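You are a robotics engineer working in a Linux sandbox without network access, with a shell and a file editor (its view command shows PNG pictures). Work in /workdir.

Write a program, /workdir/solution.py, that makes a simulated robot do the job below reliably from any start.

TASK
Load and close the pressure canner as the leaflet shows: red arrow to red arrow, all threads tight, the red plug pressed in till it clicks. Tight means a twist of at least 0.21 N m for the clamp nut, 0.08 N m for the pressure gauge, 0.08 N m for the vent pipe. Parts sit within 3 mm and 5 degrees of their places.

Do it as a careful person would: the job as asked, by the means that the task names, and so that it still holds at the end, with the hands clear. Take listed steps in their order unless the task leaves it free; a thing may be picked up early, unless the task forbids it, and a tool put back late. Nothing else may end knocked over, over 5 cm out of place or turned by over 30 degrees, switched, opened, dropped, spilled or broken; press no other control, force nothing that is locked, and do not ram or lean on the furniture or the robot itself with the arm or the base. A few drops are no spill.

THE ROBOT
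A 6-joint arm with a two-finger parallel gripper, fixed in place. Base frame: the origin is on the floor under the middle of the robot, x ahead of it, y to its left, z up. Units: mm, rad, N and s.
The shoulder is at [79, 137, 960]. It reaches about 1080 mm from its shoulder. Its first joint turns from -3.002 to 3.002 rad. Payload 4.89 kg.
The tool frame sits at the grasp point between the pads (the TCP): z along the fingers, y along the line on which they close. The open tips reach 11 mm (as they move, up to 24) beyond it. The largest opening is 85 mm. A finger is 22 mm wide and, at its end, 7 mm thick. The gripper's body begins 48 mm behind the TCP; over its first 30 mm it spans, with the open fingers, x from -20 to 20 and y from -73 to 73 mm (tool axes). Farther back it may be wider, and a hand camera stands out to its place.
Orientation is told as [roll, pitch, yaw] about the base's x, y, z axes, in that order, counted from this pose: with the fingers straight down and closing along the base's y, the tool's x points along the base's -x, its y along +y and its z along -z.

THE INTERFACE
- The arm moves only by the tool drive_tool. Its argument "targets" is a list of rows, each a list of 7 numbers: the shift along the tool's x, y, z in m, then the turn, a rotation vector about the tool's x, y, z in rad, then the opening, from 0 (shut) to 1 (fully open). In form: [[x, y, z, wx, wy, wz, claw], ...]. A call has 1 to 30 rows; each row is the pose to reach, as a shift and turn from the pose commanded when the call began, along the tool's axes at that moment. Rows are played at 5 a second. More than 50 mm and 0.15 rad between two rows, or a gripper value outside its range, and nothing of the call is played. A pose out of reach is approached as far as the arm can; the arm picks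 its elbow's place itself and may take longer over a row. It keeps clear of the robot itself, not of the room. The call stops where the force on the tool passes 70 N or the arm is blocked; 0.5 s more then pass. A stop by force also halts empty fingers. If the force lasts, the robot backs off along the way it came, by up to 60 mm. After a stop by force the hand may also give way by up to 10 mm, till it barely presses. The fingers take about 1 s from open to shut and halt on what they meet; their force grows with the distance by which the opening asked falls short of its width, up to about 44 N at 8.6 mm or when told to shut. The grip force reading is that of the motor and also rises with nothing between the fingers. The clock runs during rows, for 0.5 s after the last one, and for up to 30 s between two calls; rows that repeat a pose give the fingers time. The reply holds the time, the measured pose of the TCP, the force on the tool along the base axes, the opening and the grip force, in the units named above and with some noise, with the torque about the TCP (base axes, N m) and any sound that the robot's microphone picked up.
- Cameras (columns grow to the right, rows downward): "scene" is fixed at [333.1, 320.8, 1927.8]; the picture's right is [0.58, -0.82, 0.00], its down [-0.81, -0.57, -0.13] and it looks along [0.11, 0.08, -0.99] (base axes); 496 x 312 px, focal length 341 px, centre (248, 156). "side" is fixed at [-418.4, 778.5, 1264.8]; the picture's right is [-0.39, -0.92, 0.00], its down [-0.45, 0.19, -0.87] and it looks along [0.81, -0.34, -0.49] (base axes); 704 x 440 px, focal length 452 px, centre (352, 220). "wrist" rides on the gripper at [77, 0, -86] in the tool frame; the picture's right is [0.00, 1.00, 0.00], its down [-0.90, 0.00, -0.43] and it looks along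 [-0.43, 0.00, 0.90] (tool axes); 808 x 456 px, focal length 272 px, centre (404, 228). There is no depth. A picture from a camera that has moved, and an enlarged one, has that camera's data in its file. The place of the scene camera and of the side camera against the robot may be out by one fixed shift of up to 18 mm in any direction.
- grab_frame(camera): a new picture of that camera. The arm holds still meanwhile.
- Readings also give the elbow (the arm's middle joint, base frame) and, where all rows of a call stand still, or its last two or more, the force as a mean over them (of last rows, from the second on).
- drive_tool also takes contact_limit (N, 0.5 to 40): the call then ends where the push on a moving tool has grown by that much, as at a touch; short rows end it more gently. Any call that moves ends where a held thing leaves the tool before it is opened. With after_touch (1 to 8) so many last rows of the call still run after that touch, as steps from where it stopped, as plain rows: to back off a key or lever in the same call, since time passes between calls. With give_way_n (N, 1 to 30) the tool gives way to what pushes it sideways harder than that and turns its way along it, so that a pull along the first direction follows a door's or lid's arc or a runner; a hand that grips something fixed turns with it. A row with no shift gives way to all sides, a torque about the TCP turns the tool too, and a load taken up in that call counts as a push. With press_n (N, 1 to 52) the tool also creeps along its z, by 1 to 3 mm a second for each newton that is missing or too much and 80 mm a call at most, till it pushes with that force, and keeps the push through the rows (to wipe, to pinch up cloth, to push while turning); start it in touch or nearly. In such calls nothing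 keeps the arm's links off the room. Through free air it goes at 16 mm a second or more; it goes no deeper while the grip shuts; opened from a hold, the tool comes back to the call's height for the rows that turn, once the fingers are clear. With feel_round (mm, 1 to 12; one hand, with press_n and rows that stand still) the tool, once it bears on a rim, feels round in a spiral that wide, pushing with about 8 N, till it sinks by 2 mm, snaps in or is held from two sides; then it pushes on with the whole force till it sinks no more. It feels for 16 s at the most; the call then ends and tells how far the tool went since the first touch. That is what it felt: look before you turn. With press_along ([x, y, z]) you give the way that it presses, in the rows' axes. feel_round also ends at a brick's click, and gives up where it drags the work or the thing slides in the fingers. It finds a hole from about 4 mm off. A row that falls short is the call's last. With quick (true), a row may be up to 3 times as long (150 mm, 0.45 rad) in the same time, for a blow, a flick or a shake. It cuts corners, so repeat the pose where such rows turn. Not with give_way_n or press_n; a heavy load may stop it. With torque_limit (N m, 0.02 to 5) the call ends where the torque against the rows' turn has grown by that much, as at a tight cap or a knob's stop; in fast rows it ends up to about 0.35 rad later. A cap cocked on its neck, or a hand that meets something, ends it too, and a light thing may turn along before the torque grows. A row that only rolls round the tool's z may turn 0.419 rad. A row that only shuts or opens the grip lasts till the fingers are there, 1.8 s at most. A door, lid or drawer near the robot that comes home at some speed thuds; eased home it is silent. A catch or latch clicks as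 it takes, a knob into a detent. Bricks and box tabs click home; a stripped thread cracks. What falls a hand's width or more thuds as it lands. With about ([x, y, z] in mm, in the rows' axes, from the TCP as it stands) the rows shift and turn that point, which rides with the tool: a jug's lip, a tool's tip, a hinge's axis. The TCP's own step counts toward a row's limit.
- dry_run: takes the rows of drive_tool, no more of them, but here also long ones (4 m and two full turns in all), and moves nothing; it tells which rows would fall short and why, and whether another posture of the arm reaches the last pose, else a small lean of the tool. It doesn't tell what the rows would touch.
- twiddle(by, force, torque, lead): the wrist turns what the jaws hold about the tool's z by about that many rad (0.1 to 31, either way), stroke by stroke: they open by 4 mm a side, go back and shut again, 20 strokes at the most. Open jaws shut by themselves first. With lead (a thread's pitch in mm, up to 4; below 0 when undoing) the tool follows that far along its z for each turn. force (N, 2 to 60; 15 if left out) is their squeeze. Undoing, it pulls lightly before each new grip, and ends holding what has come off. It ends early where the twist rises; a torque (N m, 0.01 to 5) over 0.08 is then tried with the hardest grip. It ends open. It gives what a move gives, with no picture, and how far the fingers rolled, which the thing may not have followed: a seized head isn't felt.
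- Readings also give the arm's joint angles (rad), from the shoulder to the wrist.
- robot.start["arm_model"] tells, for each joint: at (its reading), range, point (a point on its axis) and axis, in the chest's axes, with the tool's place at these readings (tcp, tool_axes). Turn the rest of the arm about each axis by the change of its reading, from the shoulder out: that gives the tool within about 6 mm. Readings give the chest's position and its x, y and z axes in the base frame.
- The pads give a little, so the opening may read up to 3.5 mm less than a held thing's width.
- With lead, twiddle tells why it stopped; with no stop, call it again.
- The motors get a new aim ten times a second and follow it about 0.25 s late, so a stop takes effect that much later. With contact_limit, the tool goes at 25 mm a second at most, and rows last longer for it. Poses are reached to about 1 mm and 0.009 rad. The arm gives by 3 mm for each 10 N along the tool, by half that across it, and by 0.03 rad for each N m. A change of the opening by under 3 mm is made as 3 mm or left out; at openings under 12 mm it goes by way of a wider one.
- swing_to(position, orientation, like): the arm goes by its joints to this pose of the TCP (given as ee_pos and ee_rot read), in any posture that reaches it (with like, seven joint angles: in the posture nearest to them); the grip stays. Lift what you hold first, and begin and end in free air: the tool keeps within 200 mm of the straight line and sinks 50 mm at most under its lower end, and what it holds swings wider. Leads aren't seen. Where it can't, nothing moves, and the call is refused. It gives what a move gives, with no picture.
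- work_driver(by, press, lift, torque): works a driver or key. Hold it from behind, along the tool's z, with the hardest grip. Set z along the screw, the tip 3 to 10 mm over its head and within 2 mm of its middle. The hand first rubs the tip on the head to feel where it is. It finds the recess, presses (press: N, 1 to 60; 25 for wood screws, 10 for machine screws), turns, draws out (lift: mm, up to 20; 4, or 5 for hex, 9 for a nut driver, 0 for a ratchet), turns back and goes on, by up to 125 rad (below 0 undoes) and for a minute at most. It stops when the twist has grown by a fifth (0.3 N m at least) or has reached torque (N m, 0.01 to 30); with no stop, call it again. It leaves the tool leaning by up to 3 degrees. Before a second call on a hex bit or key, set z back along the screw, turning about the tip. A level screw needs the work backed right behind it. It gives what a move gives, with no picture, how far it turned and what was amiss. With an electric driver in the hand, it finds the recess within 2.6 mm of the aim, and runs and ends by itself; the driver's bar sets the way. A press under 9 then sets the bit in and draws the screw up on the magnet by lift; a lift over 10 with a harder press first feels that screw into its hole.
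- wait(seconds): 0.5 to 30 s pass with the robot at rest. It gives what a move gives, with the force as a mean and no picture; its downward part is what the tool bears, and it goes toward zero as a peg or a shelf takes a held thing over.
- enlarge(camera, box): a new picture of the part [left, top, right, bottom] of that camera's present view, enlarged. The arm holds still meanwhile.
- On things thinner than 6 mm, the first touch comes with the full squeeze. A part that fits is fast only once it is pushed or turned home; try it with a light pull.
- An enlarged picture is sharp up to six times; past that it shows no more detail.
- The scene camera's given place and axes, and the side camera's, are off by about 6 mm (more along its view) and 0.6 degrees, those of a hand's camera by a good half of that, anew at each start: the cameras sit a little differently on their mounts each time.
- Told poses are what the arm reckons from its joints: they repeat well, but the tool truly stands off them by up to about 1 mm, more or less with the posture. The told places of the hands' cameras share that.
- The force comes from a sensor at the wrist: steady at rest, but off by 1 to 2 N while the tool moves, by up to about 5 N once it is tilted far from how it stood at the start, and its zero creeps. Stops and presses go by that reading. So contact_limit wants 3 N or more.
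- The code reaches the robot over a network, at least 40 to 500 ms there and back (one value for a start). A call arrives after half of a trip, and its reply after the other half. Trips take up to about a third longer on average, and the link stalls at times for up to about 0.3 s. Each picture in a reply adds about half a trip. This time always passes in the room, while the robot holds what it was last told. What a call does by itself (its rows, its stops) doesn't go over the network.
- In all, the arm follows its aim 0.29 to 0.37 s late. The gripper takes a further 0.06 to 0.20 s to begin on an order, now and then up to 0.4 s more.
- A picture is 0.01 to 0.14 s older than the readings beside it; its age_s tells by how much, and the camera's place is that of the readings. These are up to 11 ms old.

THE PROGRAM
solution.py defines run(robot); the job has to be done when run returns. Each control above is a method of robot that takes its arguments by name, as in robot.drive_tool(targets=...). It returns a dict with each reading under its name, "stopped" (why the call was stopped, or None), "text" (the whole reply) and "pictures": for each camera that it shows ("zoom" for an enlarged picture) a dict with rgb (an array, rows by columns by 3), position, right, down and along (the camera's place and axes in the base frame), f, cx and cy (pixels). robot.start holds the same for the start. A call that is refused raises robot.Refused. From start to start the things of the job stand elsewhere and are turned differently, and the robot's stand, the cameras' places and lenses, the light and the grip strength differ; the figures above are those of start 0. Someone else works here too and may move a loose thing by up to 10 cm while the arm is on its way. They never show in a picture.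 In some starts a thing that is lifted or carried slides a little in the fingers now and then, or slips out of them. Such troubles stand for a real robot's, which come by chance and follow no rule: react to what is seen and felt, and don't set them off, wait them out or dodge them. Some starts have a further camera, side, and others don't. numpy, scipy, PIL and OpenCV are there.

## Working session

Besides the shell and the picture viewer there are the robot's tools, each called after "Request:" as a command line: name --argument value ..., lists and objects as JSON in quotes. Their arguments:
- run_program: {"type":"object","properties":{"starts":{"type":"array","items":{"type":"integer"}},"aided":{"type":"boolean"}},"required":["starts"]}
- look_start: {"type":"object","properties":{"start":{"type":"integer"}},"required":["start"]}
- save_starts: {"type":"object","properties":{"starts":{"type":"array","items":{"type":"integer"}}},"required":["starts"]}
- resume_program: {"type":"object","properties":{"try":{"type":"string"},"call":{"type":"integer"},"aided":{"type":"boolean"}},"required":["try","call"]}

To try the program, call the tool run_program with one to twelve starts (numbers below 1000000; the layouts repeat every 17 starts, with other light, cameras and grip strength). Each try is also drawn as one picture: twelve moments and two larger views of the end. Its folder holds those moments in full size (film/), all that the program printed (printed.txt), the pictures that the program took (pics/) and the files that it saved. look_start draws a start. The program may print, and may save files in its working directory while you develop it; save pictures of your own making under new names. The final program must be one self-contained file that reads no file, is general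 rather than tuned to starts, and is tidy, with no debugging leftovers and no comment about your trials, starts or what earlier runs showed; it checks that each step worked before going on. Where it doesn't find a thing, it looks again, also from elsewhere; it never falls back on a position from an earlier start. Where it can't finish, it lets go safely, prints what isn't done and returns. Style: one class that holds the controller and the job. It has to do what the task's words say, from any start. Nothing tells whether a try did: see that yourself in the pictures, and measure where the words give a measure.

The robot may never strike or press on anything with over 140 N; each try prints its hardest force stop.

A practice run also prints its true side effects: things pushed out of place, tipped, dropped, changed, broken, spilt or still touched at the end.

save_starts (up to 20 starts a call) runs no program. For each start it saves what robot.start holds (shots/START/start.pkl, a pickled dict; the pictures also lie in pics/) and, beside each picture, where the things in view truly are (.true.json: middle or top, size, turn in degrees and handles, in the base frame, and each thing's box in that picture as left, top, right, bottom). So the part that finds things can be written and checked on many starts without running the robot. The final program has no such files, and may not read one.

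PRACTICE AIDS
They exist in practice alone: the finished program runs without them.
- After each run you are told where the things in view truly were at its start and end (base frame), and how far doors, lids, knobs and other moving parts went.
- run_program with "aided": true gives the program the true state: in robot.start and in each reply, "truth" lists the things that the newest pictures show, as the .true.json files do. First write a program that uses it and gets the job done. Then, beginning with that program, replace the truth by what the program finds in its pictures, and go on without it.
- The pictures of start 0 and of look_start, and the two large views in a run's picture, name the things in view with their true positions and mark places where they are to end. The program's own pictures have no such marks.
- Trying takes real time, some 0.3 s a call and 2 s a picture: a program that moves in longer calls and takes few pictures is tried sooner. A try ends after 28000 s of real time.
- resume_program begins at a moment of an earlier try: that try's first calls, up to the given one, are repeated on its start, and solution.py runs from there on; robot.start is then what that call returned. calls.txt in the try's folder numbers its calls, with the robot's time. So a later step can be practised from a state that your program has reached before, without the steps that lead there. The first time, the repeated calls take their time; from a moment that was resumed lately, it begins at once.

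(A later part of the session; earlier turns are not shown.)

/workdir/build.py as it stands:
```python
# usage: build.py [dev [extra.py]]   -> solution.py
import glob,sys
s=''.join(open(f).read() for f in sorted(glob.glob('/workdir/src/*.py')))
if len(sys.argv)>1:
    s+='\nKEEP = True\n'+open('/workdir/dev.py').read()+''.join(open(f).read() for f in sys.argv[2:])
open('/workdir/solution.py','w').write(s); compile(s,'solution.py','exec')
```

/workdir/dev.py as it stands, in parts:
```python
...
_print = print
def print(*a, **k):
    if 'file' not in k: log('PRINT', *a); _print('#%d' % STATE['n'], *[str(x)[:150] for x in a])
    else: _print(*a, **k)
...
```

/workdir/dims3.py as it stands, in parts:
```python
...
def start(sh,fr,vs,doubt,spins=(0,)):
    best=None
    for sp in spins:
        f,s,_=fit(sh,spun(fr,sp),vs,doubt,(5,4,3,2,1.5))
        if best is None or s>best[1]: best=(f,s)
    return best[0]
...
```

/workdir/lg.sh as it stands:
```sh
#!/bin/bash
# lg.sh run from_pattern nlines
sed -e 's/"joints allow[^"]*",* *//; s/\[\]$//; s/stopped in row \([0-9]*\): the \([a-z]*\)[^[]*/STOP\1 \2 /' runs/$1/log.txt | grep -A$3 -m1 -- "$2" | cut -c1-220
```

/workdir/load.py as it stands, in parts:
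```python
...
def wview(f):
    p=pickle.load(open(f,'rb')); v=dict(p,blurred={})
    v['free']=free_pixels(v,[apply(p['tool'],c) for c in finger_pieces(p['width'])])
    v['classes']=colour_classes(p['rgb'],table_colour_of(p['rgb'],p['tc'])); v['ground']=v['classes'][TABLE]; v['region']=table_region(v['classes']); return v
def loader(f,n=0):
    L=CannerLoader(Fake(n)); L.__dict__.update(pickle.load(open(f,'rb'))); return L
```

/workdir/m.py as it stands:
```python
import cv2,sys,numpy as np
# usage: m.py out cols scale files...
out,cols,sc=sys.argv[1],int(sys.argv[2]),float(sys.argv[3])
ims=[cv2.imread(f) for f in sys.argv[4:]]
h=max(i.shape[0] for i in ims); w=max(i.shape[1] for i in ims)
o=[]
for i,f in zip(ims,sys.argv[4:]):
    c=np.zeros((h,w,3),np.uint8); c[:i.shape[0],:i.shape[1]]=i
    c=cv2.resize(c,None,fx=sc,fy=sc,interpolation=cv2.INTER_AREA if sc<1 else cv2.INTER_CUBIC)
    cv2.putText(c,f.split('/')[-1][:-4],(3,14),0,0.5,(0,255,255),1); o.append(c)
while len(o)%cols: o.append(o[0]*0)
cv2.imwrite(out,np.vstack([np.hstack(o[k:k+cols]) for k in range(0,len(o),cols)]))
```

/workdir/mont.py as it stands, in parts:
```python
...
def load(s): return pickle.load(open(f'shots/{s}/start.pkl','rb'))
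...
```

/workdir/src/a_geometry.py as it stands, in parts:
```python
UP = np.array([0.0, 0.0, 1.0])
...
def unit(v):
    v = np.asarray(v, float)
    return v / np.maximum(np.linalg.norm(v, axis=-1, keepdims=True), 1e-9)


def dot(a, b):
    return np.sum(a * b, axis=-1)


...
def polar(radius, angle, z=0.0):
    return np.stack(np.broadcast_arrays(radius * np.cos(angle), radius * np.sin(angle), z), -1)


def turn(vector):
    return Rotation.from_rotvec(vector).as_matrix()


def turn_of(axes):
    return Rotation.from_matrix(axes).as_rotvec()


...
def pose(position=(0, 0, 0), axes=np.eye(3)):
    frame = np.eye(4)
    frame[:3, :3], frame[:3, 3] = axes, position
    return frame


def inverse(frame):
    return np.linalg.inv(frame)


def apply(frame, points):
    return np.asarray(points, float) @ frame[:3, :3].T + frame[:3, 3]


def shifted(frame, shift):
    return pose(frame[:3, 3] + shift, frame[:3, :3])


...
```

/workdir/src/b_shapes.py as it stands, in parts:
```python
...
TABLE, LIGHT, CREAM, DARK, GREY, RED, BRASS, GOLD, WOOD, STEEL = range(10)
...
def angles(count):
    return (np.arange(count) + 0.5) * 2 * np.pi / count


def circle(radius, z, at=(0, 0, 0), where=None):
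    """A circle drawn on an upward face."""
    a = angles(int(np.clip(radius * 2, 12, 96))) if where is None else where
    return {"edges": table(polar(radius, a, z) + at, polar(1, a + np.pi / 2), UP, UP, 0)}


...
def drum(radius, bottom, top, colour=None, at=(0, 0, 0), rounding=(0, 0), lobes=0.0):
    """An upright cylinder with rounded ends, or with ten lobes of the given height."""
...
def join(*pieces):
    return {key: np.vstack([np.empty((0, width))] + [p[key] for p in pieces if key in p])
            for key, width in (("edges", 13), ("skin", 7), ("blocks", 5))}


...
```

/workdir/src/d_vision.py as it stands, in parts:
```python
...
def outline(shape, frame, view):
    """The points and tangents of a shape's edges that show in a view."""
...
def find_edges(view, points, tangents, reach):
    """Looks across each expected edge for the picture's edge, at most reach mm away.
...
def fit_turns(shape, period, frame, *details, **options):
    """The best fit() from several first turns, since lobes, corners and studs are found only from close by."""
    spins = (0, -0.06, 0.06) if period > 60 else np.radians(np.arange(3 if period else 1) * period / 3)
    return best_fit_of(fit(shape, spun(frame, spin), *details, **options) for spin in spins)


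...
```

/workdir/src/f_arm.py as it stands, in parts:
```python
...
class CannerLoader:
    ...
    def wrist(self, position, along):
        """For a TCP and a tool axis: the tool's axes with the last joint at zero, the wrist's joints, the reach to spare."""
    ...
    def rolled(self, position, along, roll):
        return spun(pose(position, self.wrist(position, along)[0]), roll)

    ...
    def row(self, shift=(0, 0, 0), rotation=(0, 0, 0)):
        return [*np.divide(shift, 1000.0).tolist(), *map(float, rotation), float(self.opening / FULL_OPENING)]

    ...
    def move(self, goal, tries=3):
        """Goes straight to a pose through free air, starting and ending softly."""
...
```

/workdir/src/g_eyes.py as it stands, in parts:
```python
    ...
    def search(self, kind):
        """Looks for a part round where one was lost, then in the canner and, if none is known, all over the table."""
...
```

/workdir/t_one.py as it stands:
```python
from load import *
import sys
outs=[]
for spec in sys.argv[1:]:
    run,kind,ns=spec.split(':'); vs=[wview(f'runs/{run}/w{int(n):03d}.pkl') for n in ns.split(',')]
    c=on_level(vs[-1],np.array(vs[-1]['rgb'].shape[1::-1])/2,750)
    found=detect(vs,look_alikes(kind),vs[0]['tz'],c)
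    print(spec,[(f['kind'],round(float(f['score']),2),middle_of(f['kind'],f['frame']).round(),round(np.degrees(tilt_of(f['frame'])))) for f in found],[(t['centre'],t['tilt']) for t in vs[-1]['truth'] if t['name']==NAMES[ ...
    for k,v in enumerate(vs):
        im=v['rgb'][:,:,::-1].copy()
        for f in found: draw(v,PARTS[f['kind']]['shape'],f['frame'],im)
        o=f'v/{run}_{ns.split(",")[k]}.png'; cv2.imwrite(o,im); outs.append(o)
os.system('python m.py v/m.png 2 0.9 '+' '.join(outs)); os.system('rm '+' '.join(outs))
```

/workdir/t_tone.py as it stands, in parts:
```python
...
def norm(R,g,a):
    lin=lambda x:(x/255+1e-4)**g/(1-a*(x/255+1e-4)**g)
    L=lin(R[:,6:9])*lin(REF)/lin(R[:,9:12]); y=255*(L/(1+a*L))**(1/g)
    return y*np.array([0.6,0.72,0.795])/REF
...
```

```bash
cd /workdir && ./lg.sh 017_start6 "DROP" 14 | cut -c1-330; echo; grep -A8 "#17[0-9] " runs/017_start4/log.txt | cut -c1-420 | head -14; sed -n '76,84p' runs/017_start6/calls.txt | cut -c1-250
```

```text
 181.6 #72 DROP jar 0 lift [302.57 394.93 859.18] tilt 7 : thud, thud
 181.6 #72 PRINT Trying again: TEST DROP jar.
 184.6 #74 ==== install jar 0
 191.5 #79    drive 13 {} p [251.0, 317.0, 962.0] F [0.3, -0.9, -0.3] Mz 0.05 w 85.1 q6 -0.304  ["out of reach, approached as far as the arm can: row 2 (row 2: the arm would meet the robot's body; short by 2.0 mm and 0.0
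 192.8 #80    drive 13 {} p [251.0, 317.0, 962.0] F [0.1, -0.9, -0.3] Mz 0.03 w 85.1 q6 -0.304  ["out of reach, approached as far as the arm can: row 2 (row 2: the arm would meet the robot's body; short by 3.0 mm and 0.1
 194.1 #81    drive 13 {} p [251.0, 317.0, 962.0] F [0.2, -1.0, -0.5] Mz 0.03 w 85.1 q6 -0.304  ["out of reach, approached as far as the arm can: row 2 (row 2: the arm would meet the robot's body; short by 3.0 mm and 0.1
 194.1 #81 PRINT Trying again: the arm does not get where it is sent.
 196.4 #83    drive 4 {} p [251.0, 317.0, 962.0] F [0.2, -0.8, -0.5] Mz 0.03 w 85.1 q6 -0.304  ["out of reach, approached as far as the arm can: row 1 (row 1: the arm would meet the robot's body; short by 5.0 mm and 0.0 
 197.4 #84    drive 4 {} p [251.0, 317.0, 962.0] F [0.3, -1.2, -0.3] Mz 0.03 w 85.1 q6 -0.304  ["out of reach, approached as far as the arm can: row 1 (row 1: the arm would meet the robot's body; short by 5.0 mm and 0.0 
 198.5 #85    drive 4 {} p [251.0, 317.0, 962.0] F [0.4, -0.8, -0.5] Mz 0.04 w 85.1 q6 -0.304  ["out of reach, approached as far as the arm can: row 1 (row 1: the arm would meet the robot's body; short by 5.0 mm and 0.0 
 198.5 #85 PRINT Trying again: the arm does not get where it is sent.
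 200.8 #87    drive 4 {} p [251.0, 317.0, 962.0] F [0.2, -1.0, -0.1] Mz 0.04 w 85.1 q6 -0.304  ["out of reach, approached as far as the arm can: row 1 (row 1: the arm would meet the robot's body; short by 5.0 mm and 0.0 
 201.9 #88    drive 4 {} p [251.0, 316.9, 962.0] F [0.3, -0.9, -0.3] Mz 0.03 w 85.1 q6 -0.304  ["out of reach, approached as far as the arm can: row 1 (row 1: the arm would meet the robot's body; short by 5.0 mm and 0.0 
 203.0 #89    drive 4 {} p [251.0, 316.9, 962.0] F [0.3, -1.0, -0.4] Mz 0.03 w 85.1 q6 -0.304  ["out of reach, approached as far as the arm can: row 1 (row 1: the arm would meet the robot's body; short by 5.0 mm and 0.0 
 203.0 #89 PRINT Trying again: the arm does not get where it is sent.

 378.9 #173 register  
 378.9 #173 register  
 390.6 #179    drive 8 {} p [273.7, 378.2, 1072.2] F [0.8, -0.2, -0.7] Mz 0.04 w 85.1 q6 0.351  ["out of reach, approached as far as the arm can: row 5 (row 5: the arm would meet the robot's body; short by 11.0 mm and 0.017 rad)"]
 391.6 #180    drive 5 {} p [274.0, 378.1, 1072.2] F [1.0, -0.2, -0.7] Mz 0.05 w 85.1 q6 0.349  ["out of reach, approached as far as the arm can: row 1 (row 1: the arm would meet the robot's body; short by 9.0 mm and 0.017 rad)"]
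 392.6 #181    drive 5 {} p [274.0, 378.2, 1072.2] F [0.8, -0.4, -0.7] Mz 0.04 w 85.1 q6 0.349  ["out of reach, approached as far as the arm can: row 1 (row 1: the arm would meet the robot's body; short by 9.0 mm and 0.017 rad)"]
 392.6 #181 PRINT Trying again: the arm does not get where it is sent.
 394.9 #183    drive 4 {} p [274.0, 378.1, 1072.2] F [0.9, -0.4, -0.4] Mz 0.04 w 85.1 q6 0.349  ["out of reach, approached as far as the arm can: row 1 (row 1: the arm would meet the robot's body; short by 5.0 mm and 0.0 rad)"]
 395.9 #184    drive 4 {} p [274.0, 378.1, 1072.2] F [0.9, -0.5, -0.6] Mz 0.04 w 85.1 q6 0.349  ["out of reach, approached as far as the arm can: row 1 (row 1: the arm would meet the robot's body; short by 5.0 mm and 0.0 rad)"]
 396.9 #185    drive 4 {} p [274.0, 378.1, 1072.2] F [1.0, -0.3, -0.6] Mz 0.04 w 85.1 q6 0.349  ["out of reach, approached as far as the arm can: row 1 (row 1: the arm would meet the robot's body; short by 5.0 mm and 0.0 rad)"]
 396.9 #185 PRINT Trying again: the arm does not get where it is sent.
 399.1 #187    drive 4 {} p [274.0, 378.1, 1072.2] F [1.1, -0.3, -0.6] Mz 0.05 w 85.1 q6 0.349  ["out of reach, approached as far as the arm can: row 1 (row 1: the arm would meet the robot's body; short by 5.0 mm and 0.0 rad)"]
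76 188.2 s drive_tool
77 188.4 s grab_frame
78 190.3 s drive_tool
79 191.5 s drive_tool
80 192.8 s drive_tool
81 194.1 s drive_tool
82 195.3 s drive_tool
83 196.4 s drive_tool
84 197.4 s drive_tool
```

```bash
cd /workdir && ./lg.sh 017_start219 "DROP nut 1" 42 | cut -c1-200; echo; ./lg.sh 017_start1 "DROP nut 3" 32 | cut -c1-200
```

```text
 599.0 #277 DROP nut 1 lift [202.51 681.63 858.54] tilt 6 : thud
 599.0 #277 PRINT Trying again: TEST DROP nut.
 601.7 #279 ==== install nut 1
 611.3 #285 register nut 0.71 [104 795 733] t0 ERR [ 0.2 -0.2 -1.6] tilt 0/0 yaw 0/126
 630.4 #291 register nut 0.90 [347 644 729] t0 ERR [-0.7 -0.3 -5.9] tilt 0/180 yaw 8/-9
 630.4 #291 plan lean 0 tilt 0 roll -0.1 w 30 open 52 at [ 0.   0.  30.8]
 637.2 #294 pregrasp sup 0.86 d [ 0.2  0.  -0.1] tilt 0.0 dyaw 11.9 col 0.96 ERR [-0.5 -0.3 -6. ] tilt 0/180 yaw 44/-9
 642.1 #296    drive 8 {'contact_limit': 6} p [347.3, 643.9, 759.4] F [0.3, -0.2, 0.2] Mz 0.01 w 53.1 q6 -0.138  
 643.9 #297 picked w 30.3
 654.6 #303 refit None True sup 0.83 d [ 0.  -0.1  0.2] tilt 0.0 dyaw -0.2 ERR [ 0.4 -0.6 -1.6] tilt 0/0 yaw -45/-45
 654.6 #303 refit pot True sup 0.77 d [-0.3  0.1 -0.1] tilt 0.0 dyaw 0.2 ERR [ 0.1 -0.4 -1.7] tilt 0/0 yaw -45/-45
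 660.5 #306 hold sup 0.86 d [ 0.7  0.5 -1. ] tilt 0.4 dyaw -0.0 moved [ 0.1 -0.1 -0.1] ERR [ 0.2  0.2 -6.7] tilt 0/180 yaw 28/-26
 660.5 #306 refit None True sup 0.67 d [ 0. -0. -0.] tilt 0.0 dyaw 0.0 ERR [ 0.1 -0.4 -1.7] tilt 0/0 yaw -45/-45
 666.4 #308    drive 15 {'contact_limit': 6} p [414.3, 534.1, 882.3] F [0.2, -0.3, 0.0] Mz 0.0 w 30.3 q6 -0.035  
 666.4 #308    height over seat 2.6 off [0.27 0.01]
 681.2 #318 refit None True sup 0.70 d [-0.1 -0.2  0.1] tilt 0.0 dyaw 0.0 ERR [ 0.  -0.7 -1.7] tilt 0/0 yaw -45/-45
 681.2 #318 PRINT Trying again: the nut does not sit in its place.
 684.9 #320 ==== install nut 1
 694.9 #326 register weight 0.30 [536 700 759] t179; weight 0.29 [651 462 749] t87; nut 0.21 [775 609 733] t0 
 717.6 #332 register nut 0.91 [104 795 733] t0 ERR [-0.1 -0.2 -1.3] tilt 0/0 yaw 35/126
 717.6 #332 plan lean 0 tilt 0 roll -0.2 w 30 open 52 at [ 0.   0.  27.2]
 724.0 #335 pregrasp sup 0.95 d [ 0.2  0.4 -0. ] tilt 0.0 dyaw 12.0 col 0.98 ERR [ 0.1  0.2 -1.3] tilt 0/0 yaw 71/126
 729.0 #337    drive 8 {'contact_limit': 6} p [104.5, 795.6, 760.8] F [0.3, -0.7, 0.2] Mz 0.01 w 52.5 q6 -0.222  
 730.8 #338 picked w 30.0
 742.8 #344 refit None True sup 0.81 d [ 0.2  0.2 -0.1] tilt 0.0 dyaw -0.0 ERR [ 0.2 -0.4 -1.8] tilt 0/0 yaw -45/-45
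 742.8 #344 refit pot True sup 0.81 d [0.1 0.1 0.1] tilt 0.0 dyaw -0.0 ERR [ 0.3 -0.4 -1.7] tilt 0/0 yaw -45/-45
 748.3 #347 hold sup 0.94 d [-0.3 -0.2  0.5] tilt 0.4 dyaw -3.1 moved [ 0.  -0.   0.2] ERR [-0.2 -0.2 -1.9] tilt 0/1 yaw 28/82
 748.3 #347 refit None True sup 0.63 d [ 0. -0.  0.] tilt 0.0 dyaw 0.0 ERR [ 0.3 -0.4 -1.7] tilt 0/0 yaw -45/-45
 752.9 #349    drive 15 {'contact_limit': 6} p [414.3, 534.1, 892.9] F [0.0, -0.2, 1.1] Mz 0.02 w 30.0 q6 -0.035 STOP9 force 
 752.9 #349    height over seat 16.8 off [-0.39 -0.25]
 770.3 #350    drive 3 {'press_n': 9, 'feel_round': 3} p [412.2, 532.7, 892.7] F [2.3, -1.2, 8.5] Mz 0.03 w 30.0 q6 -0.014  ['the tool went since the first touch: [-2.0, -1.7, -0.1]']
 770.3 #350    height over seat 16.6 off [-2.26 -1.84]
 770.3 #350    height over seat 16.6 off [-2.26 -1.84]
 773.5 #352 PRINT Trying again: the nut does not go into its place.
 775.1 #353 ==== install nut 1
 783.4 #358 refit None True sup 0.84 d [ 0.  -0.1 -0.2] tilt 0.0 dyaw 0.0 ERR [ 0.3 -0.5 -1.9] tilt 0/0 yaw -45/-45
 783.4 #358 refit pot True sup 0.86 d [ 0.1  0.  -0.1] tilt 0.0 dyaw -0.0 ERR [ 0.4 -0.4 -2. ] tilt 0/0 yaw -45/-45
 788.9 #361 hold sup 0.92 d [-0.2 -0.2 -0. ] tilt 0.1 dyaw 0.1 moved [ 0.  -0.  -0.3] ERR [ 0.2  0.5 -2.4] tilt 0/1 yaw 28/82
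 788.9 #361 refit None True sup 0.62 d [ 0. -0.  0.] tilt 0.0 dyaw 0.0 ERR [ 0.4 -0.4 -2. ] tilt 0/0 yaw -45/-45
 793.6 #363    drive 15 {'contact_limit': 6} p [414.4, 534.4, 892.9] F [-0.3, -0.6, 1.4] Mz 0.01 w 30.0 q6 -0.031 STOP9 force 
 793.6 #363    height over seat 16.8 off [-0.35  0.01]
 811.0 #364    drive 3 {'press_n': 9, 'feel_round': 3} p [411.9, 536.7, 892.7] F [-0.4, -2.1, 6.8] Mz 0.02 w 30.0 q6 -0.01  ['the tool went since the first touch: [-2.6, 2.1, 0.0]']
 811.0 #364    height over seat 16.6 off [-2.83  2.13]
```

```bash
cd /workdir && grep -n DROP runs/017_start1/log.txt | grep -v PRINT; ./lg.sh 017_start1 "#445 DROP" 26 | cut -c1-200; echo; grep "DROP\|register" runs/017_start2/log.txt | grep -v PRINT | cut -c1-200 | head -30;  grep -B3 "no viewpoint" runs/017_start3/log.txt | cut -c1-200
```

```text
10: 133.8 #47 DROP rack 0 lift [710.39 413.56 858.56] tilt 1 : thud
90: 493.1 #207 DROP lid 0 lift [292.54 777.25 856.84] tilt 2 
113: 587.0 #253 DROP nut 0 lift [381.36 408.93 863.98] tilt 36 : thud, thud, thud
150: 810.9 #342 DROP nut 1 lift [ 92.03 723.92 858.  ] tilt 0 : thud
189:1079.8 #445 DROP nut 2 lift [-32.69 918.69 853.85] tilt 0 : thud
1079.8 #445 DROP nut 2 lift [-32.69 918.69 853.85] tilt 0 : thud
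1079.8 #445 PRINT Trying again: TEST DROP nut.
1082.8 #447 ==== install nut 2
1095.9 #454 register nut 0.69 [-34 911 730] t0 ERR [-0.3  1.2 -4.5] tilt 0/180 yaw 20/38
1109.4 #460 register nut 0.82 [-35 912 728] t0 ERR [-0.6  1.8 -6.7] tilt 0/180 yaw 20/38
1109.4 #460 plan lean 15 tilt 15 roll -1.1 w 30 open 52 at [ 3.5 -4.8 33.1]
1119.9 #464 pregrasp sup 0.89 d [-0.4 -0.4 -0.2] tilt 0.0 dyaw 11.5 col 0.84 ERR [-1.1  1.4 -6.9] tilt 0/180 yaw 55/38
1125.5 #466    drive 8 {'contact_limit': 6} p [-30.2, 908.0, 760.8] F [-0.7, -0.2, 0.6] Mz -0.03 w 52.4 q6 -1.08  
1127.4 #467 picked w 29.9
1145.1 #475 refit None True sup 0.81 d [ 0.   0.3 -0.4] tilt 0.0 dyaw -0.2 ERR [ 1.1  1.2 -2.6] tilt 0/0 yaw -35/-35
1145.1 #475 refit pot True sup 0.83 d [-0.1  0.  -0. ] tilt 0.0 dyaw 0.0 ERR [ 1.   1.2 -2.6] tilt 0/0 yaw -35/-35
1150.9 #478 hold sup 0.82 d [0.6 1.3 0.5] tilt 1.7 dyaw -1.1 moved [-0.1  0.3  1.4] ERR [ 0.2  1.3 -6. ] tilt 1/180 yaw -38/-55
1150.9 #478 refit None True sup 0.74 d [0. 0. 0.] tilt 0.0 dyaw 0.0 ERR [ 1.   1.2 -2.6] tilt 0/0 yaw -35/-35
1157.4 #480    drive 15 {'contact_limit': 6} p [494.2, 715.9, 882.9] F [-0.8, 0.0, -0.1] Mz -0.01 w 29.9 q6 -0.07  
1157.4 #480    height over seat 3.2 off [ 0.24 -0.34]
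1174.1 #490 refit None True sup 0.68 d [-0.1  0.1 -0.1] tilt 0.0 dyaw 0.0 ERR [ 0.9  1.4 -2.6] tilt 0/0 yaw -35/-35
1174.1 #490 PRINT Trying again: the nut does not sit in its place.
1178.5 #492 ==== install nut 2
1187.2 #497 register weight 0.48 [578 256 758] t179; nut 0.26 [406 526 749] t93 ERR [ 10.  -22.7  -3. ] tilt 179/0 yaw -179/-115
1205.2 #503 register  
1216.6 #509 register nut 0.38 [725 588 733] t0; weight 0.29 [471 721 748] t87; weight 0.23 [797 763 750] t89 
1233.5 #515 register  
1250.3 #522 register nut 0.20 [385 671 733] t0 ERR [ -15.2   89.4 -116. ] tilt 0/0 yaw 11/-65
1270.7 #528 register nut 0.25 [419 736 749] t96 ERR [ -71.5   10.9 -110.7] tilt 96/179 yaw 123/-55
1287.8 #533 register nut 0.25 [383 685 749] t98 ERR [  -9.4   98.6 -110. ] tilt 98/0 yaw 76/-65
1306.5 #539 register  
1321.5 #545 register nut 0.38 [705 522 734] t0 ERR [  70.9 -101.3 -115.4] tilt 0/0 yaw 9/-156

  71.0 #33 register plug 0.93 [554 202 733] t0; nut 0.92 [394 429 733] t0; nut 0.88 [341 471 733] t0; lid 0.85 [279 833 732] t0; nut 0.83 [283 534 733] t0; rack 0.82 [769 382 733] t0; jar 0.75 [841  7
 111.8 #38 register rack 0.91 [769 382 734] t0 ERR [-0.9 -0.8 -1.1] tilt 0/0 yaw 41/41
 160.5 #61 register jar 0.85 [473 345 733] t0 ERR [-0.2 -0.4 -1.9] tilt 0/0 yaw 0/-19
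 182.6 #70 DROP jar 0 lift [464.71 340.14 858.29] tilt 7 : thud
 195.5 #78 register  
 213.6 #84 register  
 225.5 #90 register jar 0.86 [587 302 733] t0 ERR [-0.4 -0.4 -1.8] tilt 0/0 yaw 0/-76
 280.5 #114 register jar 0.87 [674 156 733] t0 ERR [-0.9 -0.2 -1.6] tilt 0/0 yaw 0/-178
 300.7 #123 DROP jar 1 lift [678.74 156.23 857.24] tilt 3 : thud
 313.2 #131 register jar 0.68 [680 156 733] t0 ERR [-0.1 -0.8 -1.8] tilt 0/0 yaw 0/-178
 329.1 #137 register jar 0.83 [680 156 733] t0 ERR [-0.4 -0.8 -1.8] tilt 0/0 yaw 0/-178
 388.1 #163 register jar 0.87 [841  71 733] t0 ERR [-0.9 -0.6 -1.8] tilt 0/0 yaw 0/-98
 409.0 #172 DROP jar 2 lift [822.22  71.63 860.2 ] tilt 15 : thud
 423.9 #181 register jar 0.49 [784  68 759] t89 ERR [-0.5 -0.2 -3.2] tilt 89/90 yaw -163/-86
 437.5 #187 register jar 0.38 [785  68 759] t89 ERR [-0.2 -0.3 -2.9] tilt 89/90 yaw 170/-86
 449.5 #193 register jar 0.35 [784  68 760] t89 ERR [-0.8 -0.3 -2.2] tilt 89/90 yaw -111/-86
 459.4 #198 register jar 0.60 [784  68 761] t90 ERR [-0.8 -0.4 -1.6] tilt 90/90 yaw 3/-86
 516.6 #224 register gauge 0.72 [940 225 734] t0 ERR [-0.6 -0.8 -1.2] tilt 0/0 yaw 0/-45
 529.9 #230 register  
 529.9 #230 register  
 555.8 #244 register  
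 578.0 #250 register  
 578.0 #250 register  
 607.2 #265 register gauge 0.24 [992 220 742] t68 ERR [31.3 -3.7 -6.4] tilt 68/0 yaw 173/-45
 639.5 #273 register  
 651.9 #279 register  
 666.5 #285 register  
 666.5 #285 register  
 694.8 #299 register  
 721.0 #305 register  
1273.5 #559 register  
1281.8 #564 register nut 0.28 [632 432 751] t179 ERR [  40.5  -55.4 -115.7] tilt 179/0 yaw 151/-117
1298.0 #570 register weight 0.39 [616 505 734] t0 ERR [301.4 131.9  -1.2] tilt 0/0 yaw 0/27
1298.0 #570 PRINT Trying again: no viewpoint is in reach.
--
2794.0 #1139 register  
2804.8 #1145 register  
2819.2 #1151 register  
2819.2 #1151 PRINT Trying again: no viewpoint is in reach.
```

```bash
cd /workdir && ls runs/017_start2/w0[78]* runs/017_start2/w1[89]*; python t_one.py 017_start2:jar:76,78 017_start2:jar:185,187 017_start1:nut:457,460 2>&1 | cut -c1-400
```

```text
runs/017_start2/w075.pkl
runs/017_start2/w078.pkl
runs/017_start2/w081.pkl
runs/017_start2/w084.pkl
runs/017_start2/w087.pkl
runs/017_start2/w181.pkl
runs/017_start2/w184.pkl
runs/017_start2/w187.pkl
runs/017_start2/w190.pkl
runs/017_start2/w193.pkl
runs/017_start2/w196.pkl
runs/017_start2/w198.pkl
Traceback (most recent call last):
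  File "/workdir/t_one.py", line 5, in <module>
    run,kind,ns=spec.split(':'); vs=[wview(f'runs/{run}/w{int(n):03d}.pkl') for n in ns.split(',')]
                                     ~~~~~^^^^^^^^^^^^^^^^^^^^^^^^^^^^^^^^^
  File "/workdir/load.py", line 14, in wview
    p=pickle.load(open(f,'rb')); v=dict(p,blurred={})
                  ~~~~^^^^^^^^
FileNotFoundError: [Errno 2] No such file or directory: 'runs/017_start2/w076.pkl'
```

```bash
cd /workdir && ls runs/017_start1/w4[56]*; python t_one.py 017_start2:jar:75,78 017_start2:jar:184,187 017_start1:nut:$(ls runs/017_start1/w4[56]* | sed 's/.*\/w//; s/.pkl//' | awk '$1>454 && $1<=460' | tr '\n' ',' | sed 's/,$//') 2>&1 | cut -c1-400
```

```text
runs/017_start1/w451.pkl
runs/017_start1/w454.pkl
runs/017_start1/w457.pkl
runs/017_start1/w460.pkl
runs/017_start1/w464.pkl
017_start2:jar:75,78 [('jar', 0.65, array([588., 302., 767.]), 0), ('jar', 0.43, array([410., 413., 758.]), 86)] [([409.0, 409.0, 762.0], 90), ([587.0, 302.0, 770.0], 0), ([675.0, 156.0, 770.0], 0), ([842.0, 72.0, 770.0], 0)]
017_start2:jar:184,187 [('jar', 0.38, array([750.,  66., 759.]), 90)] [([409.0, 409.0, 762.0], 90), ([534.0, 585.0, 781.0], 0), ([483.0, 535.0, 781.0], 0), ([750.0, 66.0, 762.0], 90)]
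017_start1:nut:457,460 [('nut', 0.82, array([-35., 912., 736.]), 0)] [([-34.0, 910.0, 743.0], 180), ([634.0, 623.0, 858.0], 0), ([400.0, 582.0, 858.0], 0), ([340.0, 613.0, 13.0], 180)]
```

View /workdir/v/m.png

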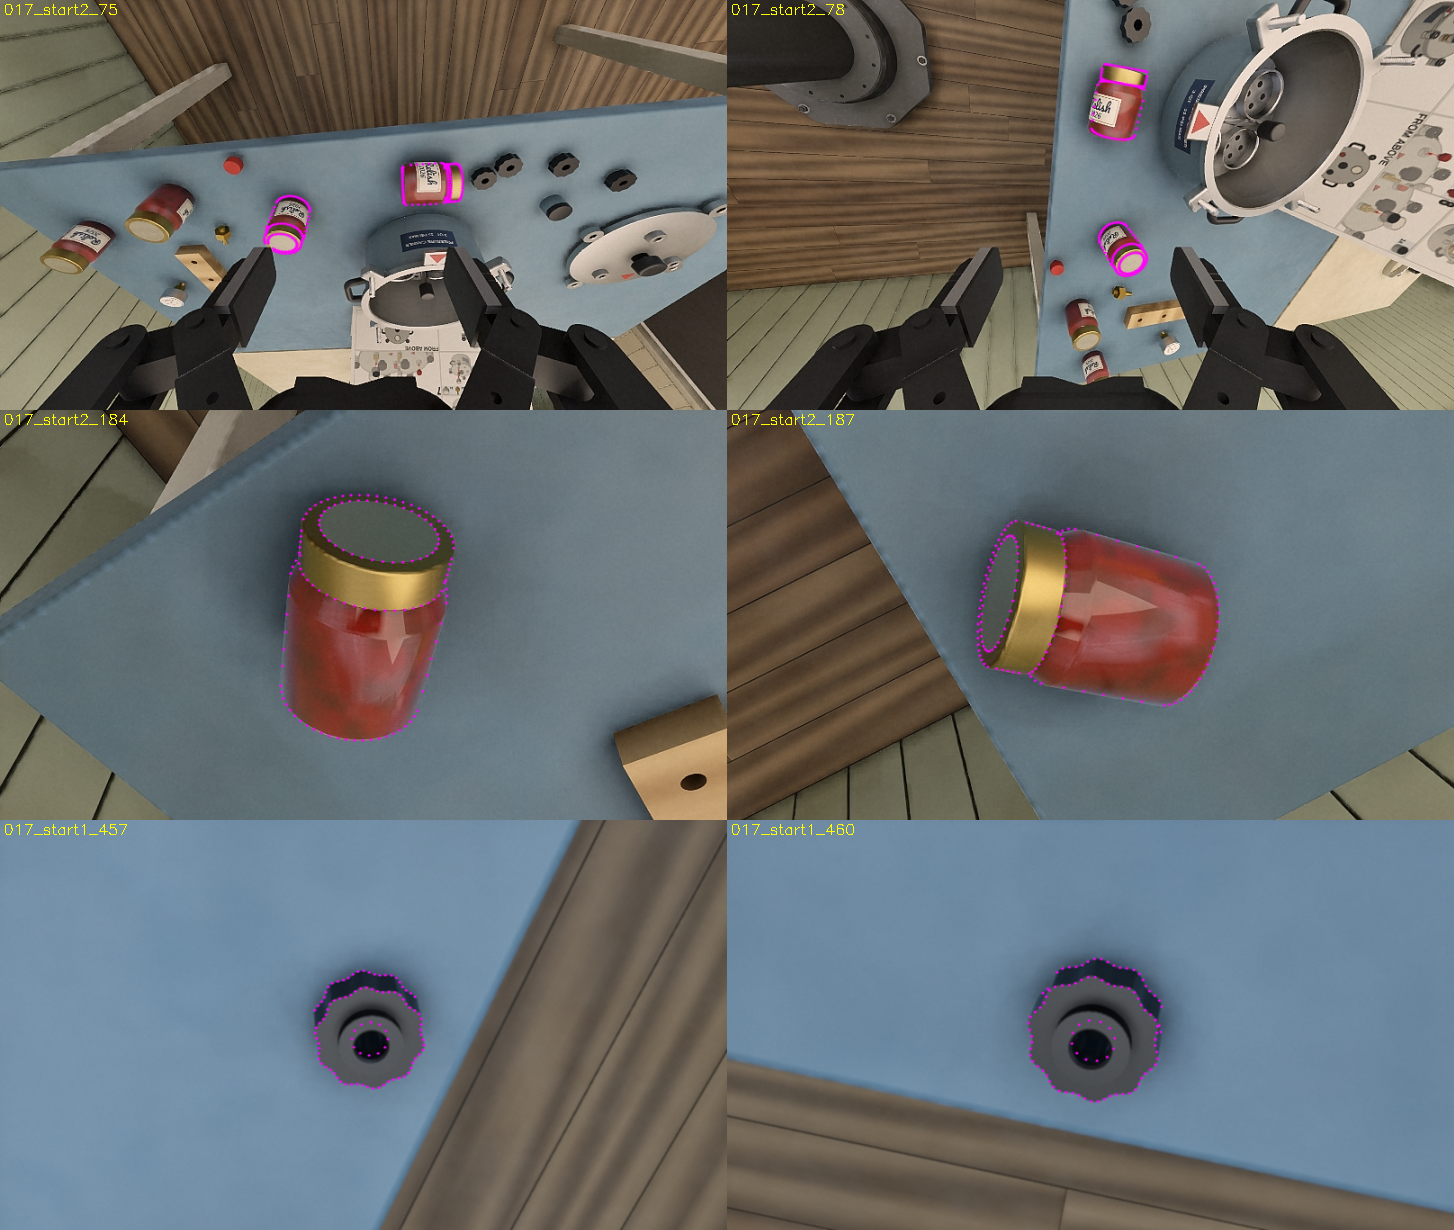

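```bash
cd /workdir && cat > t_under.py <<'EOF'
from load import *
for run,ns in (('017_start1',(457,460,464)),('017_start219',None)):
    if ns is None: ns=[int(f[-7:-4]) for f in sorted(glob.glob(f'runs/{run}/w2*.pkl')) if 285<int(f[-7:-4])<=294]
    vs=[wview(f'runs/{run}/w{n:03d}.pkl') for n in ns]
    t=[t for t in vs[1]['truth'] if t['name']=='clamp nut' and t['tilt']==180 and t['centre'][2]>700][0]
    f=pose(np.array(t['centre'])+(0,0,7),turn([0,np.pi,0]))
    base=drum(14.8,5,17,DARK,lobes=0.6)
    f,s,_=fit_turns(join(base),36,f,vs,[3,3,2,1e-4,1e-4,.2],(6,4,2.5,1.5,1)); print(run,ns,f[:3,3],s,vs[0]['tz'])
    for z in (-1,0,1):
      for r in (4.8,8.8):
        sh=join(circle(r,z,where=angles(40))); sh['edges'][:,6:12]*=-1
        out=[]
        for v in vs[:2]:
            p,tg=outline(sh,f,v); m,w,way=find_edges(v,p,tg,1.5); rad=unit(p-apply(f,[0,0,z])); k=dot(way,rad)
            A=np.column_stack([k,way[:,:2]])*w[:,None]; out.append(np.linalg.lstsq(A,m*w,rcond=None)[0]+(r,0,0))
        print(z,r,out)
L=loader(glob.glob('runs/017_start6/s*rack0.pkl')[0],6)
print(L.hub,L.arm_length,L.side_offset,L.wrist_offset,L.hand_length)
for run,pat in (('017_start6','jar0'),('017_start4','jar3')):
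    for snap in sorted(glob.glob(f'runs/{run}/s*{pat}.pkl'))[-2:-1]:
        L=loader(snap,6); a=L.aim; ax,j,sp=L.wrist(a[:3,3],a[:3,2]); print(snap,L.hub,a[:3,3],a[:3,2],'joints',j-L.hub,'spare',sp,np.linalg.norm((j-L.hub)[:,:2],axis=1))
EOF
python t_under.py; python - <<'EOF'
import pickle,numpy as np
np.set_printoptions(precision=2,suppress=True)
s=pickle.load(open('/workdir/shots/6/start.pkl','rb')); m=s['arm_model']
for k in m: print(k,np.array(m[k]) if k!='note' else m[k])
EOF
```

```text
017_start1 (457, 460, 464) [-34.66 911.79 749.73] 0.94052756 733.2864827842774
-1 4.8 [array([ 4.97, -0.09, -0.38]), array([ 4.99,  0.28, -0.26])]
-1 8.8 [array([ 8.86, -0.18, -0.69]), array([ 8.87,  0.43, -0.44])]
0 4.8 [array([4.98, 0.02, 0.08]), array([ 4.99, -0.  ,  0.04])]
0 8.8 [array([ 8.9 , -0.05, -0.22]), array([ 8.95,  0.1 , -0.04])]
1 4.8 [array([ 4.81, -0.03,  0.24]), array([ 4.9 , -0.29,  0.21])]
1 8.8 [array([8.93, 0.06, 0.27]), array([ 8.97, -0.17,  0.29])]
017_start219 [288, 291, 294] [347.45 643.8  750.39] 0.98170453 733.8086718981003
-1 4.8 [array([ 4.97, -0.19, -0.56]), array([ 4.97, -0.56, -0.31])]
-1 8.8 [array([9.7 , 0.23, 0.33]), array([9.72, 0.27, 0.19])]
0 4.8 [array([5.  , 0.09, 0.16]), array([ 5.02, -0.07, -0.04])]
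0 8.8 [array([9.48, 0.31, 0.73]), array([ 8.9 , -0.26, -0.15])]
1 4.8 [array([4.65, 0.01, 0.28]), array([4.88, 0.12, 0.12])]
1 8.8 [array([8.93, 0.26, 0.63]), array([8.93, 0.21, 0.11])]
[ 60.   -0.1 959.9] 817.0258684682195 133.98560999999998 99.98022999999995 242.09002
runs/017_start6/s058_jar0.pkl [ 60.   -0.1 959.9] [409.48 565.54 871.8 ] [-0.01 -0.01 -1.  ] joints [[351.17 567.1  153.98]
 [282.53 494.41 154.9 ]
 [379.96 402.42 154.9 ]] spare 242.30611494997152 [667.02 569.44 553.45]
at [-0.06  0.03  0.    1.86  1.89  1.57 -0.06]
range [[-2.97  2.97]
 [-1.66  1.95]
 [ 0.    0.  ]
 [ 0.03  2.86]
 [-1.15  4.76]
 [-2.97  2.97]
 [-3.05  3.05]]
point [[ 60.    0.    0. ]
 [ 68.2 137.8   0. ]
 [ 68.2 137.8   0. ]
 [ 71.2   6.3 424.9]
 [443.  -15.8 302.6]
 [450.5 111.  302.6]
 [550.3 105.1 202.6]]
axis [[ 0.    0.    1.  ]
 [ 0.06  1.    0.  ]
 [ 0.    0.    0.  ]
 [ 0.06  1.    0.  ]
 [-0.06 -1.    0.  ]
 [-1.    0.06  0.  ]
 [-0.    0.   -1.  ]]
slides [False False False False False False False]
tcp [550.3 105.1  60.5]
tool_axes [[-1. -0.  0.]
 [-0.  1.  0.]
 [-0.  0. -1.]]
```

```bash
cd /workdir && grep -c "would meet\|out of reach" runs/01*/log.txt | grep -v ":0"; cat > x_dry.py <<'EOF'

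def special(L):
    import re
    L.move(shifted(L.aim, 60 * UP))
    base = L.aim.copy()
    for heading in (-20, 0, 20, 35, 50, 65, 80, 100):
        line = []
        for z in (800, 950, 1100, 1250):
            a = L.rolled(L.hub * (1, 1, 0) + polar(650, np.radians(heading + 12), z), -UP, 0.0)
            rs = np.arange(650, 180, -20)
            path = [L.rolled(L.hub * (1, 1, 0) + polar(r, np.radians(heading) + np.arcsin(134 / r), z), -UP, 0.0) for r in rs]
            rows = [L.row(s[:3, 3], turn_of(s[:3, :3])) for s in (inverse(L.aim) @ f for f in path)]
            try: t = L.robot.dry_run(targets=rows)['text']
            except Exception as e: t = str(e)
            if heading == 35 and z == 950: _print(t[:500])
            m = re.search(r'row (\d+)', t)
            if m:
                f = path[int(m[1]) - 1]; j = L.wrist(f[:3, 3], f[:3, 2])[1][2] - L.hub; c = np.linalg.norm(j)
                el = np.arctan2(j[2], np.hypot(*j[:2])) + np.arccos((425 ** 2 + c * c - 392 ** 2) / (2 * 425 * c))
                line.append('z%d r%d c%d elbow %d' % (z, rs[int(m[1]) - 1], c, 425 * np.cos(el)))
            else: line.append('z%d ok' % z)
        _print(heading, '; '.join(line))
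EOF
python build.py dev x_dry.py
```

```text
runs/017_start4/log.txt:30
runs/017_start6/log.txt:57
```

Request:
run_program --starts '[6,4]' --aided true

```text
start 6: the program ran to its end; ended at 10 s after 33 calls; force stops 0; side effects: none; picture: runs/018_start6/film.png
truly, at the start (base frame, mm): canner pot middle [402.0, 575.0, 800.0], turned -137.0 degrees; jar rack middle [572.0, 392.0, 779.0], turned -42.0 degrees; small relish jar middle [448.0, 312.0, 770.0], turned -36.0 degrees; small relish jar middle [295.0, 387.0, 770.0], turned -81.0 degrees; small relish jar middle [699.0, 108.0, 770.0], turned 43.0 degrees; small relish jar middle [487.0, 171.0, 770.0], turned -68.0 degrees; canner lid middle [154.0, 831.0, 761.0], turned 51.0 degrees; regulator weight middle [253.0, 455.0, 748.0], turned -81.0 degrees; clamp nut middle [-57.0, 731.0, 743.0], turned 106.0 degrees; clamp nut middle [265.0, 718.0, 743.0], turned 5.0 degrees; clamp nut middle [95.0, 649.0, 743.0], turned -41.0 degrees; clamp nut middle [191.0, 538.0, 743.0], turned -36.0 degrees; pressure gauge middle [730.0, 182.0, 756.0], turned 121.0 degrees; vent pipe middle [761.0, 237.0, 745.0], turned 164.0 degrees; safety plug middle [407.0, 226.0, 746.0], turned 75.0 degrees; fittings holder middle [711.0, 273.0, 745.0], turned -45.0 degrees
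truly, at the end (base frame, mm): canner pot middle [402.0, 575.0, 800.0], turned -137.0 degrees; jar rack middle [572.0, 392.0, 779.0], turned -42.0 degrees; small relish jar middle [448.0, 312.0, 770.0], turned -36.0 degrees; small relish jar middle [295.0, 387.0, 770.0], turned -81.0 degrees; small relish jar middle [699.0, 108.0, 770.0], turned 43.0 degrees; small relish jar middle [487.0, 171.0, 770.0], turned -68.0 degrees; canner lid middle [154.0, 831.0, 761.0], turned 51.0 degrees; regulator weight middle [253.0, 455.0, 748.0], turned -81.0 degrees; clamp nut middle [-57.0, 731.0, 743.0], turned 106.0 degrees; clamp nut middle [265.0, 718.0, 743.0], turned 5.0 degrees; clamp nut middle [95.0, 649.0, 743.0], turned -41.0 degrees; clamp nut middle [191.0, 538.0, 743.0], turned -36.0 degrees; pressure gauge middle [730.0, 182.0, 756.0], turned 121.0 degrees; vent pipe middle [761.0, 237.0, 745.0], turned 164.0 degrees; safety plug middle [407.0, 226.0, 746.0], turned 75.0 degrees; fittings holder middle [711.0, 273.0, 745.0], turned -45.0 degrees
-20 z800 r250 c138 elbow -98; z950 ok; z1100 ok; z1250 ok
0 z800 r250 c138 elbow -98; z950 ok; z1100 ok; z1250 ok
20 z800 r250 c138 elbow -98; z950 ok; z1100 ok; z1250 ok
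would fall short: row 18, 19, 20, 21, 22, 23, 24 (row 18: the arm would meet the robot's body; short by 21.0 mm and 0.0 rad; no clear posture reaches the last pose from here; it does with the tool turned by [0.052, 0.262, 0.0] rad about the base axes)
35 z800 r250 c138 elbow -98; z950 r310 c293 elbow -181; z1100 r350 c442 elbow -168; z1250 r330 c569 elbow -164
50 z800 r250 c138 elbow -98; z950 r350 c322 elbow -128; z1100 r390 c465 elbow -124; z1250 r370 c585 elbow -126
65 z800 r250 c138 elbow -98; z950 r350 c322 elbow -128; z1100 r390 c465 elbow -124; z1250 r370 c585 elbow -126
80 z800 r250 c138 elbow -98; z950 r370 c337 elbow -103; z1100 r410 c478 elbow -103; z1250 r390 c595 elbow -106
100 z800 r270 c157 elbow -64; z950 r650 c584 elbow 175; z1100 r650 c658 elbow 144; z1250 r650 c755 elbow 171

start 4: the program ran to its end; ended at 7 s after 33 calls; force stops 0; side effects: none; picture: runs/018_start4/film.png
truly, at the start (base frame, mm): canner pot middle [444.0, 633.0, 800.0], turned -128.0 degrees; jar rack middle [647.0, 458.0, 779.0], turned -45.0 degrees; small relish jar middle [399.0, 318.0, 770.0], turned -26.0 degrees; small relish jar middle [487.0, 363.0, 770.0], turned 19.0 degrees; small relish jar middle [658.0, 101.0, 770.0], turned 155.0 degrees; small relish jar middle [842.0, 224.0, 770.0], turned 0.0 degrees; canner lid middle [146.0, 875.0, 761.0], turned 42.0 degrees; regulator weight middle [377.0, 430.0, 748.0], turned -103.0 degrees; clamp nut middle [241.0, 716.0, 743.0], turned 131.0 degrees; clamp nut middle [276.0, 471.0, 743.0], turned 40.0 degrees; clamp nut middle [-61.0, 798.0, 743.0], turned -20.0 degrees; clamp nut middle [265.0, 772.0, 743.0], turned -120.0 degrees; pressure gauge middle [578.0, 233.0, 756.0],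 turned 1.0 degrees; vent pipe middle [505.0, 183.0, 745.0], turned 145.0 degrees; safety plug middle [565.0, 134.0, 746.0], turned 126.0 degrees; fittings holder middle [746.0, 308.0, 745.0], turned -45.0 degrees
truly, at the end (base frame, mm): canner pot middle [444.0, 633.0, 800.0], turned -128.0 degrees; jar rack middle [647.0, 458.0, 779.0], turned -45.0 degrees; small relish jar middle [399.0, 318.0, 770.0], turned -26.0 degrees; small relish jar middle [487.0, 363.0, 770.0], turned 19.0 degrees; small relish jar middle [658.0, 101.0, 770.0], turned 155.0 degrees; small relish jar middle [842.0, 224.0, 770.0], turned 0.0 degrees; canner lid middle [146.0, 875.0, 761.0], turned 42.0 degrees; regulator weight middle [377.0, 430.0, 748.0], turned -103.0 degrees; clamp nut middle [241.0, 716.0, 743.0], turned 131.0 degrees; clamp nut middle [276.0, 471.0, 743.0], turned 40.0 degrees; clamp nut middle [-61.0, 798.0, 743.0], turned -20.0 degrees; clamp nut middle [265.0, 772.0, 743.0], turned -120.0 degrees; pressure gauge middle [578.0, 233.0, 756.0], turned 1.0 degrees; vent pipe middle [505.0, 183.0, 745.0], turned 145.0 degrees; safety plug middle [565.0, 134.0, 746.0], turned 126.0 degrees; fittings holder middle [746.0, 308.0, 745.0], turned -45.0 degrees
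-20 z800 r250 c137 elbow -98; z950 ok; z1100 ok; z1250 ok
0 z800 r250 c137 elbow -98; z950 ok; z1100 ok; z1250 ok
20 z800 r250 c137 elbow -98; z950 ok; z1100 ok; z1250 ok
would fall short: row 18, 19, 20, 21, 22, 23, 24 (row 18: the arm would meet the robot's body; short by 21.0 mm and 0.0 rad; no clear posture reaches the last pose from here; it does with the tool turned by [0.052, 0.262, 0.0] rad about the base axes)
35 z800 r250 c137 elbow -98; z950 r310 c293 elbow -182; z1100 r350 c442 elbow -168; z1250 r330 c568 elbow -164
50 z800 r250 c137 elbow -98; z950 r350 c321 elbow -128; z1100 r390 c465 elbow -125; z1250 r370 c585 elbow -126
65 z800 r250 c137 elbow -98; z950 r350 c321 elbow -128; z1100 r390 c465 elbow -125; z1250 r370 c585 elbow -126
80 z800 r250 c137 elbow -98; z950 r370 c337 elbow -103; z1100 r410 c478 elbow -103; z1250 r390 c594 elbow -106
100 z800 r270 c157 elbow -64; z950 r390 c353 elbow -79; z1100 r450 c504 elbow -60; z1250 r430 c614 elbow -67
```

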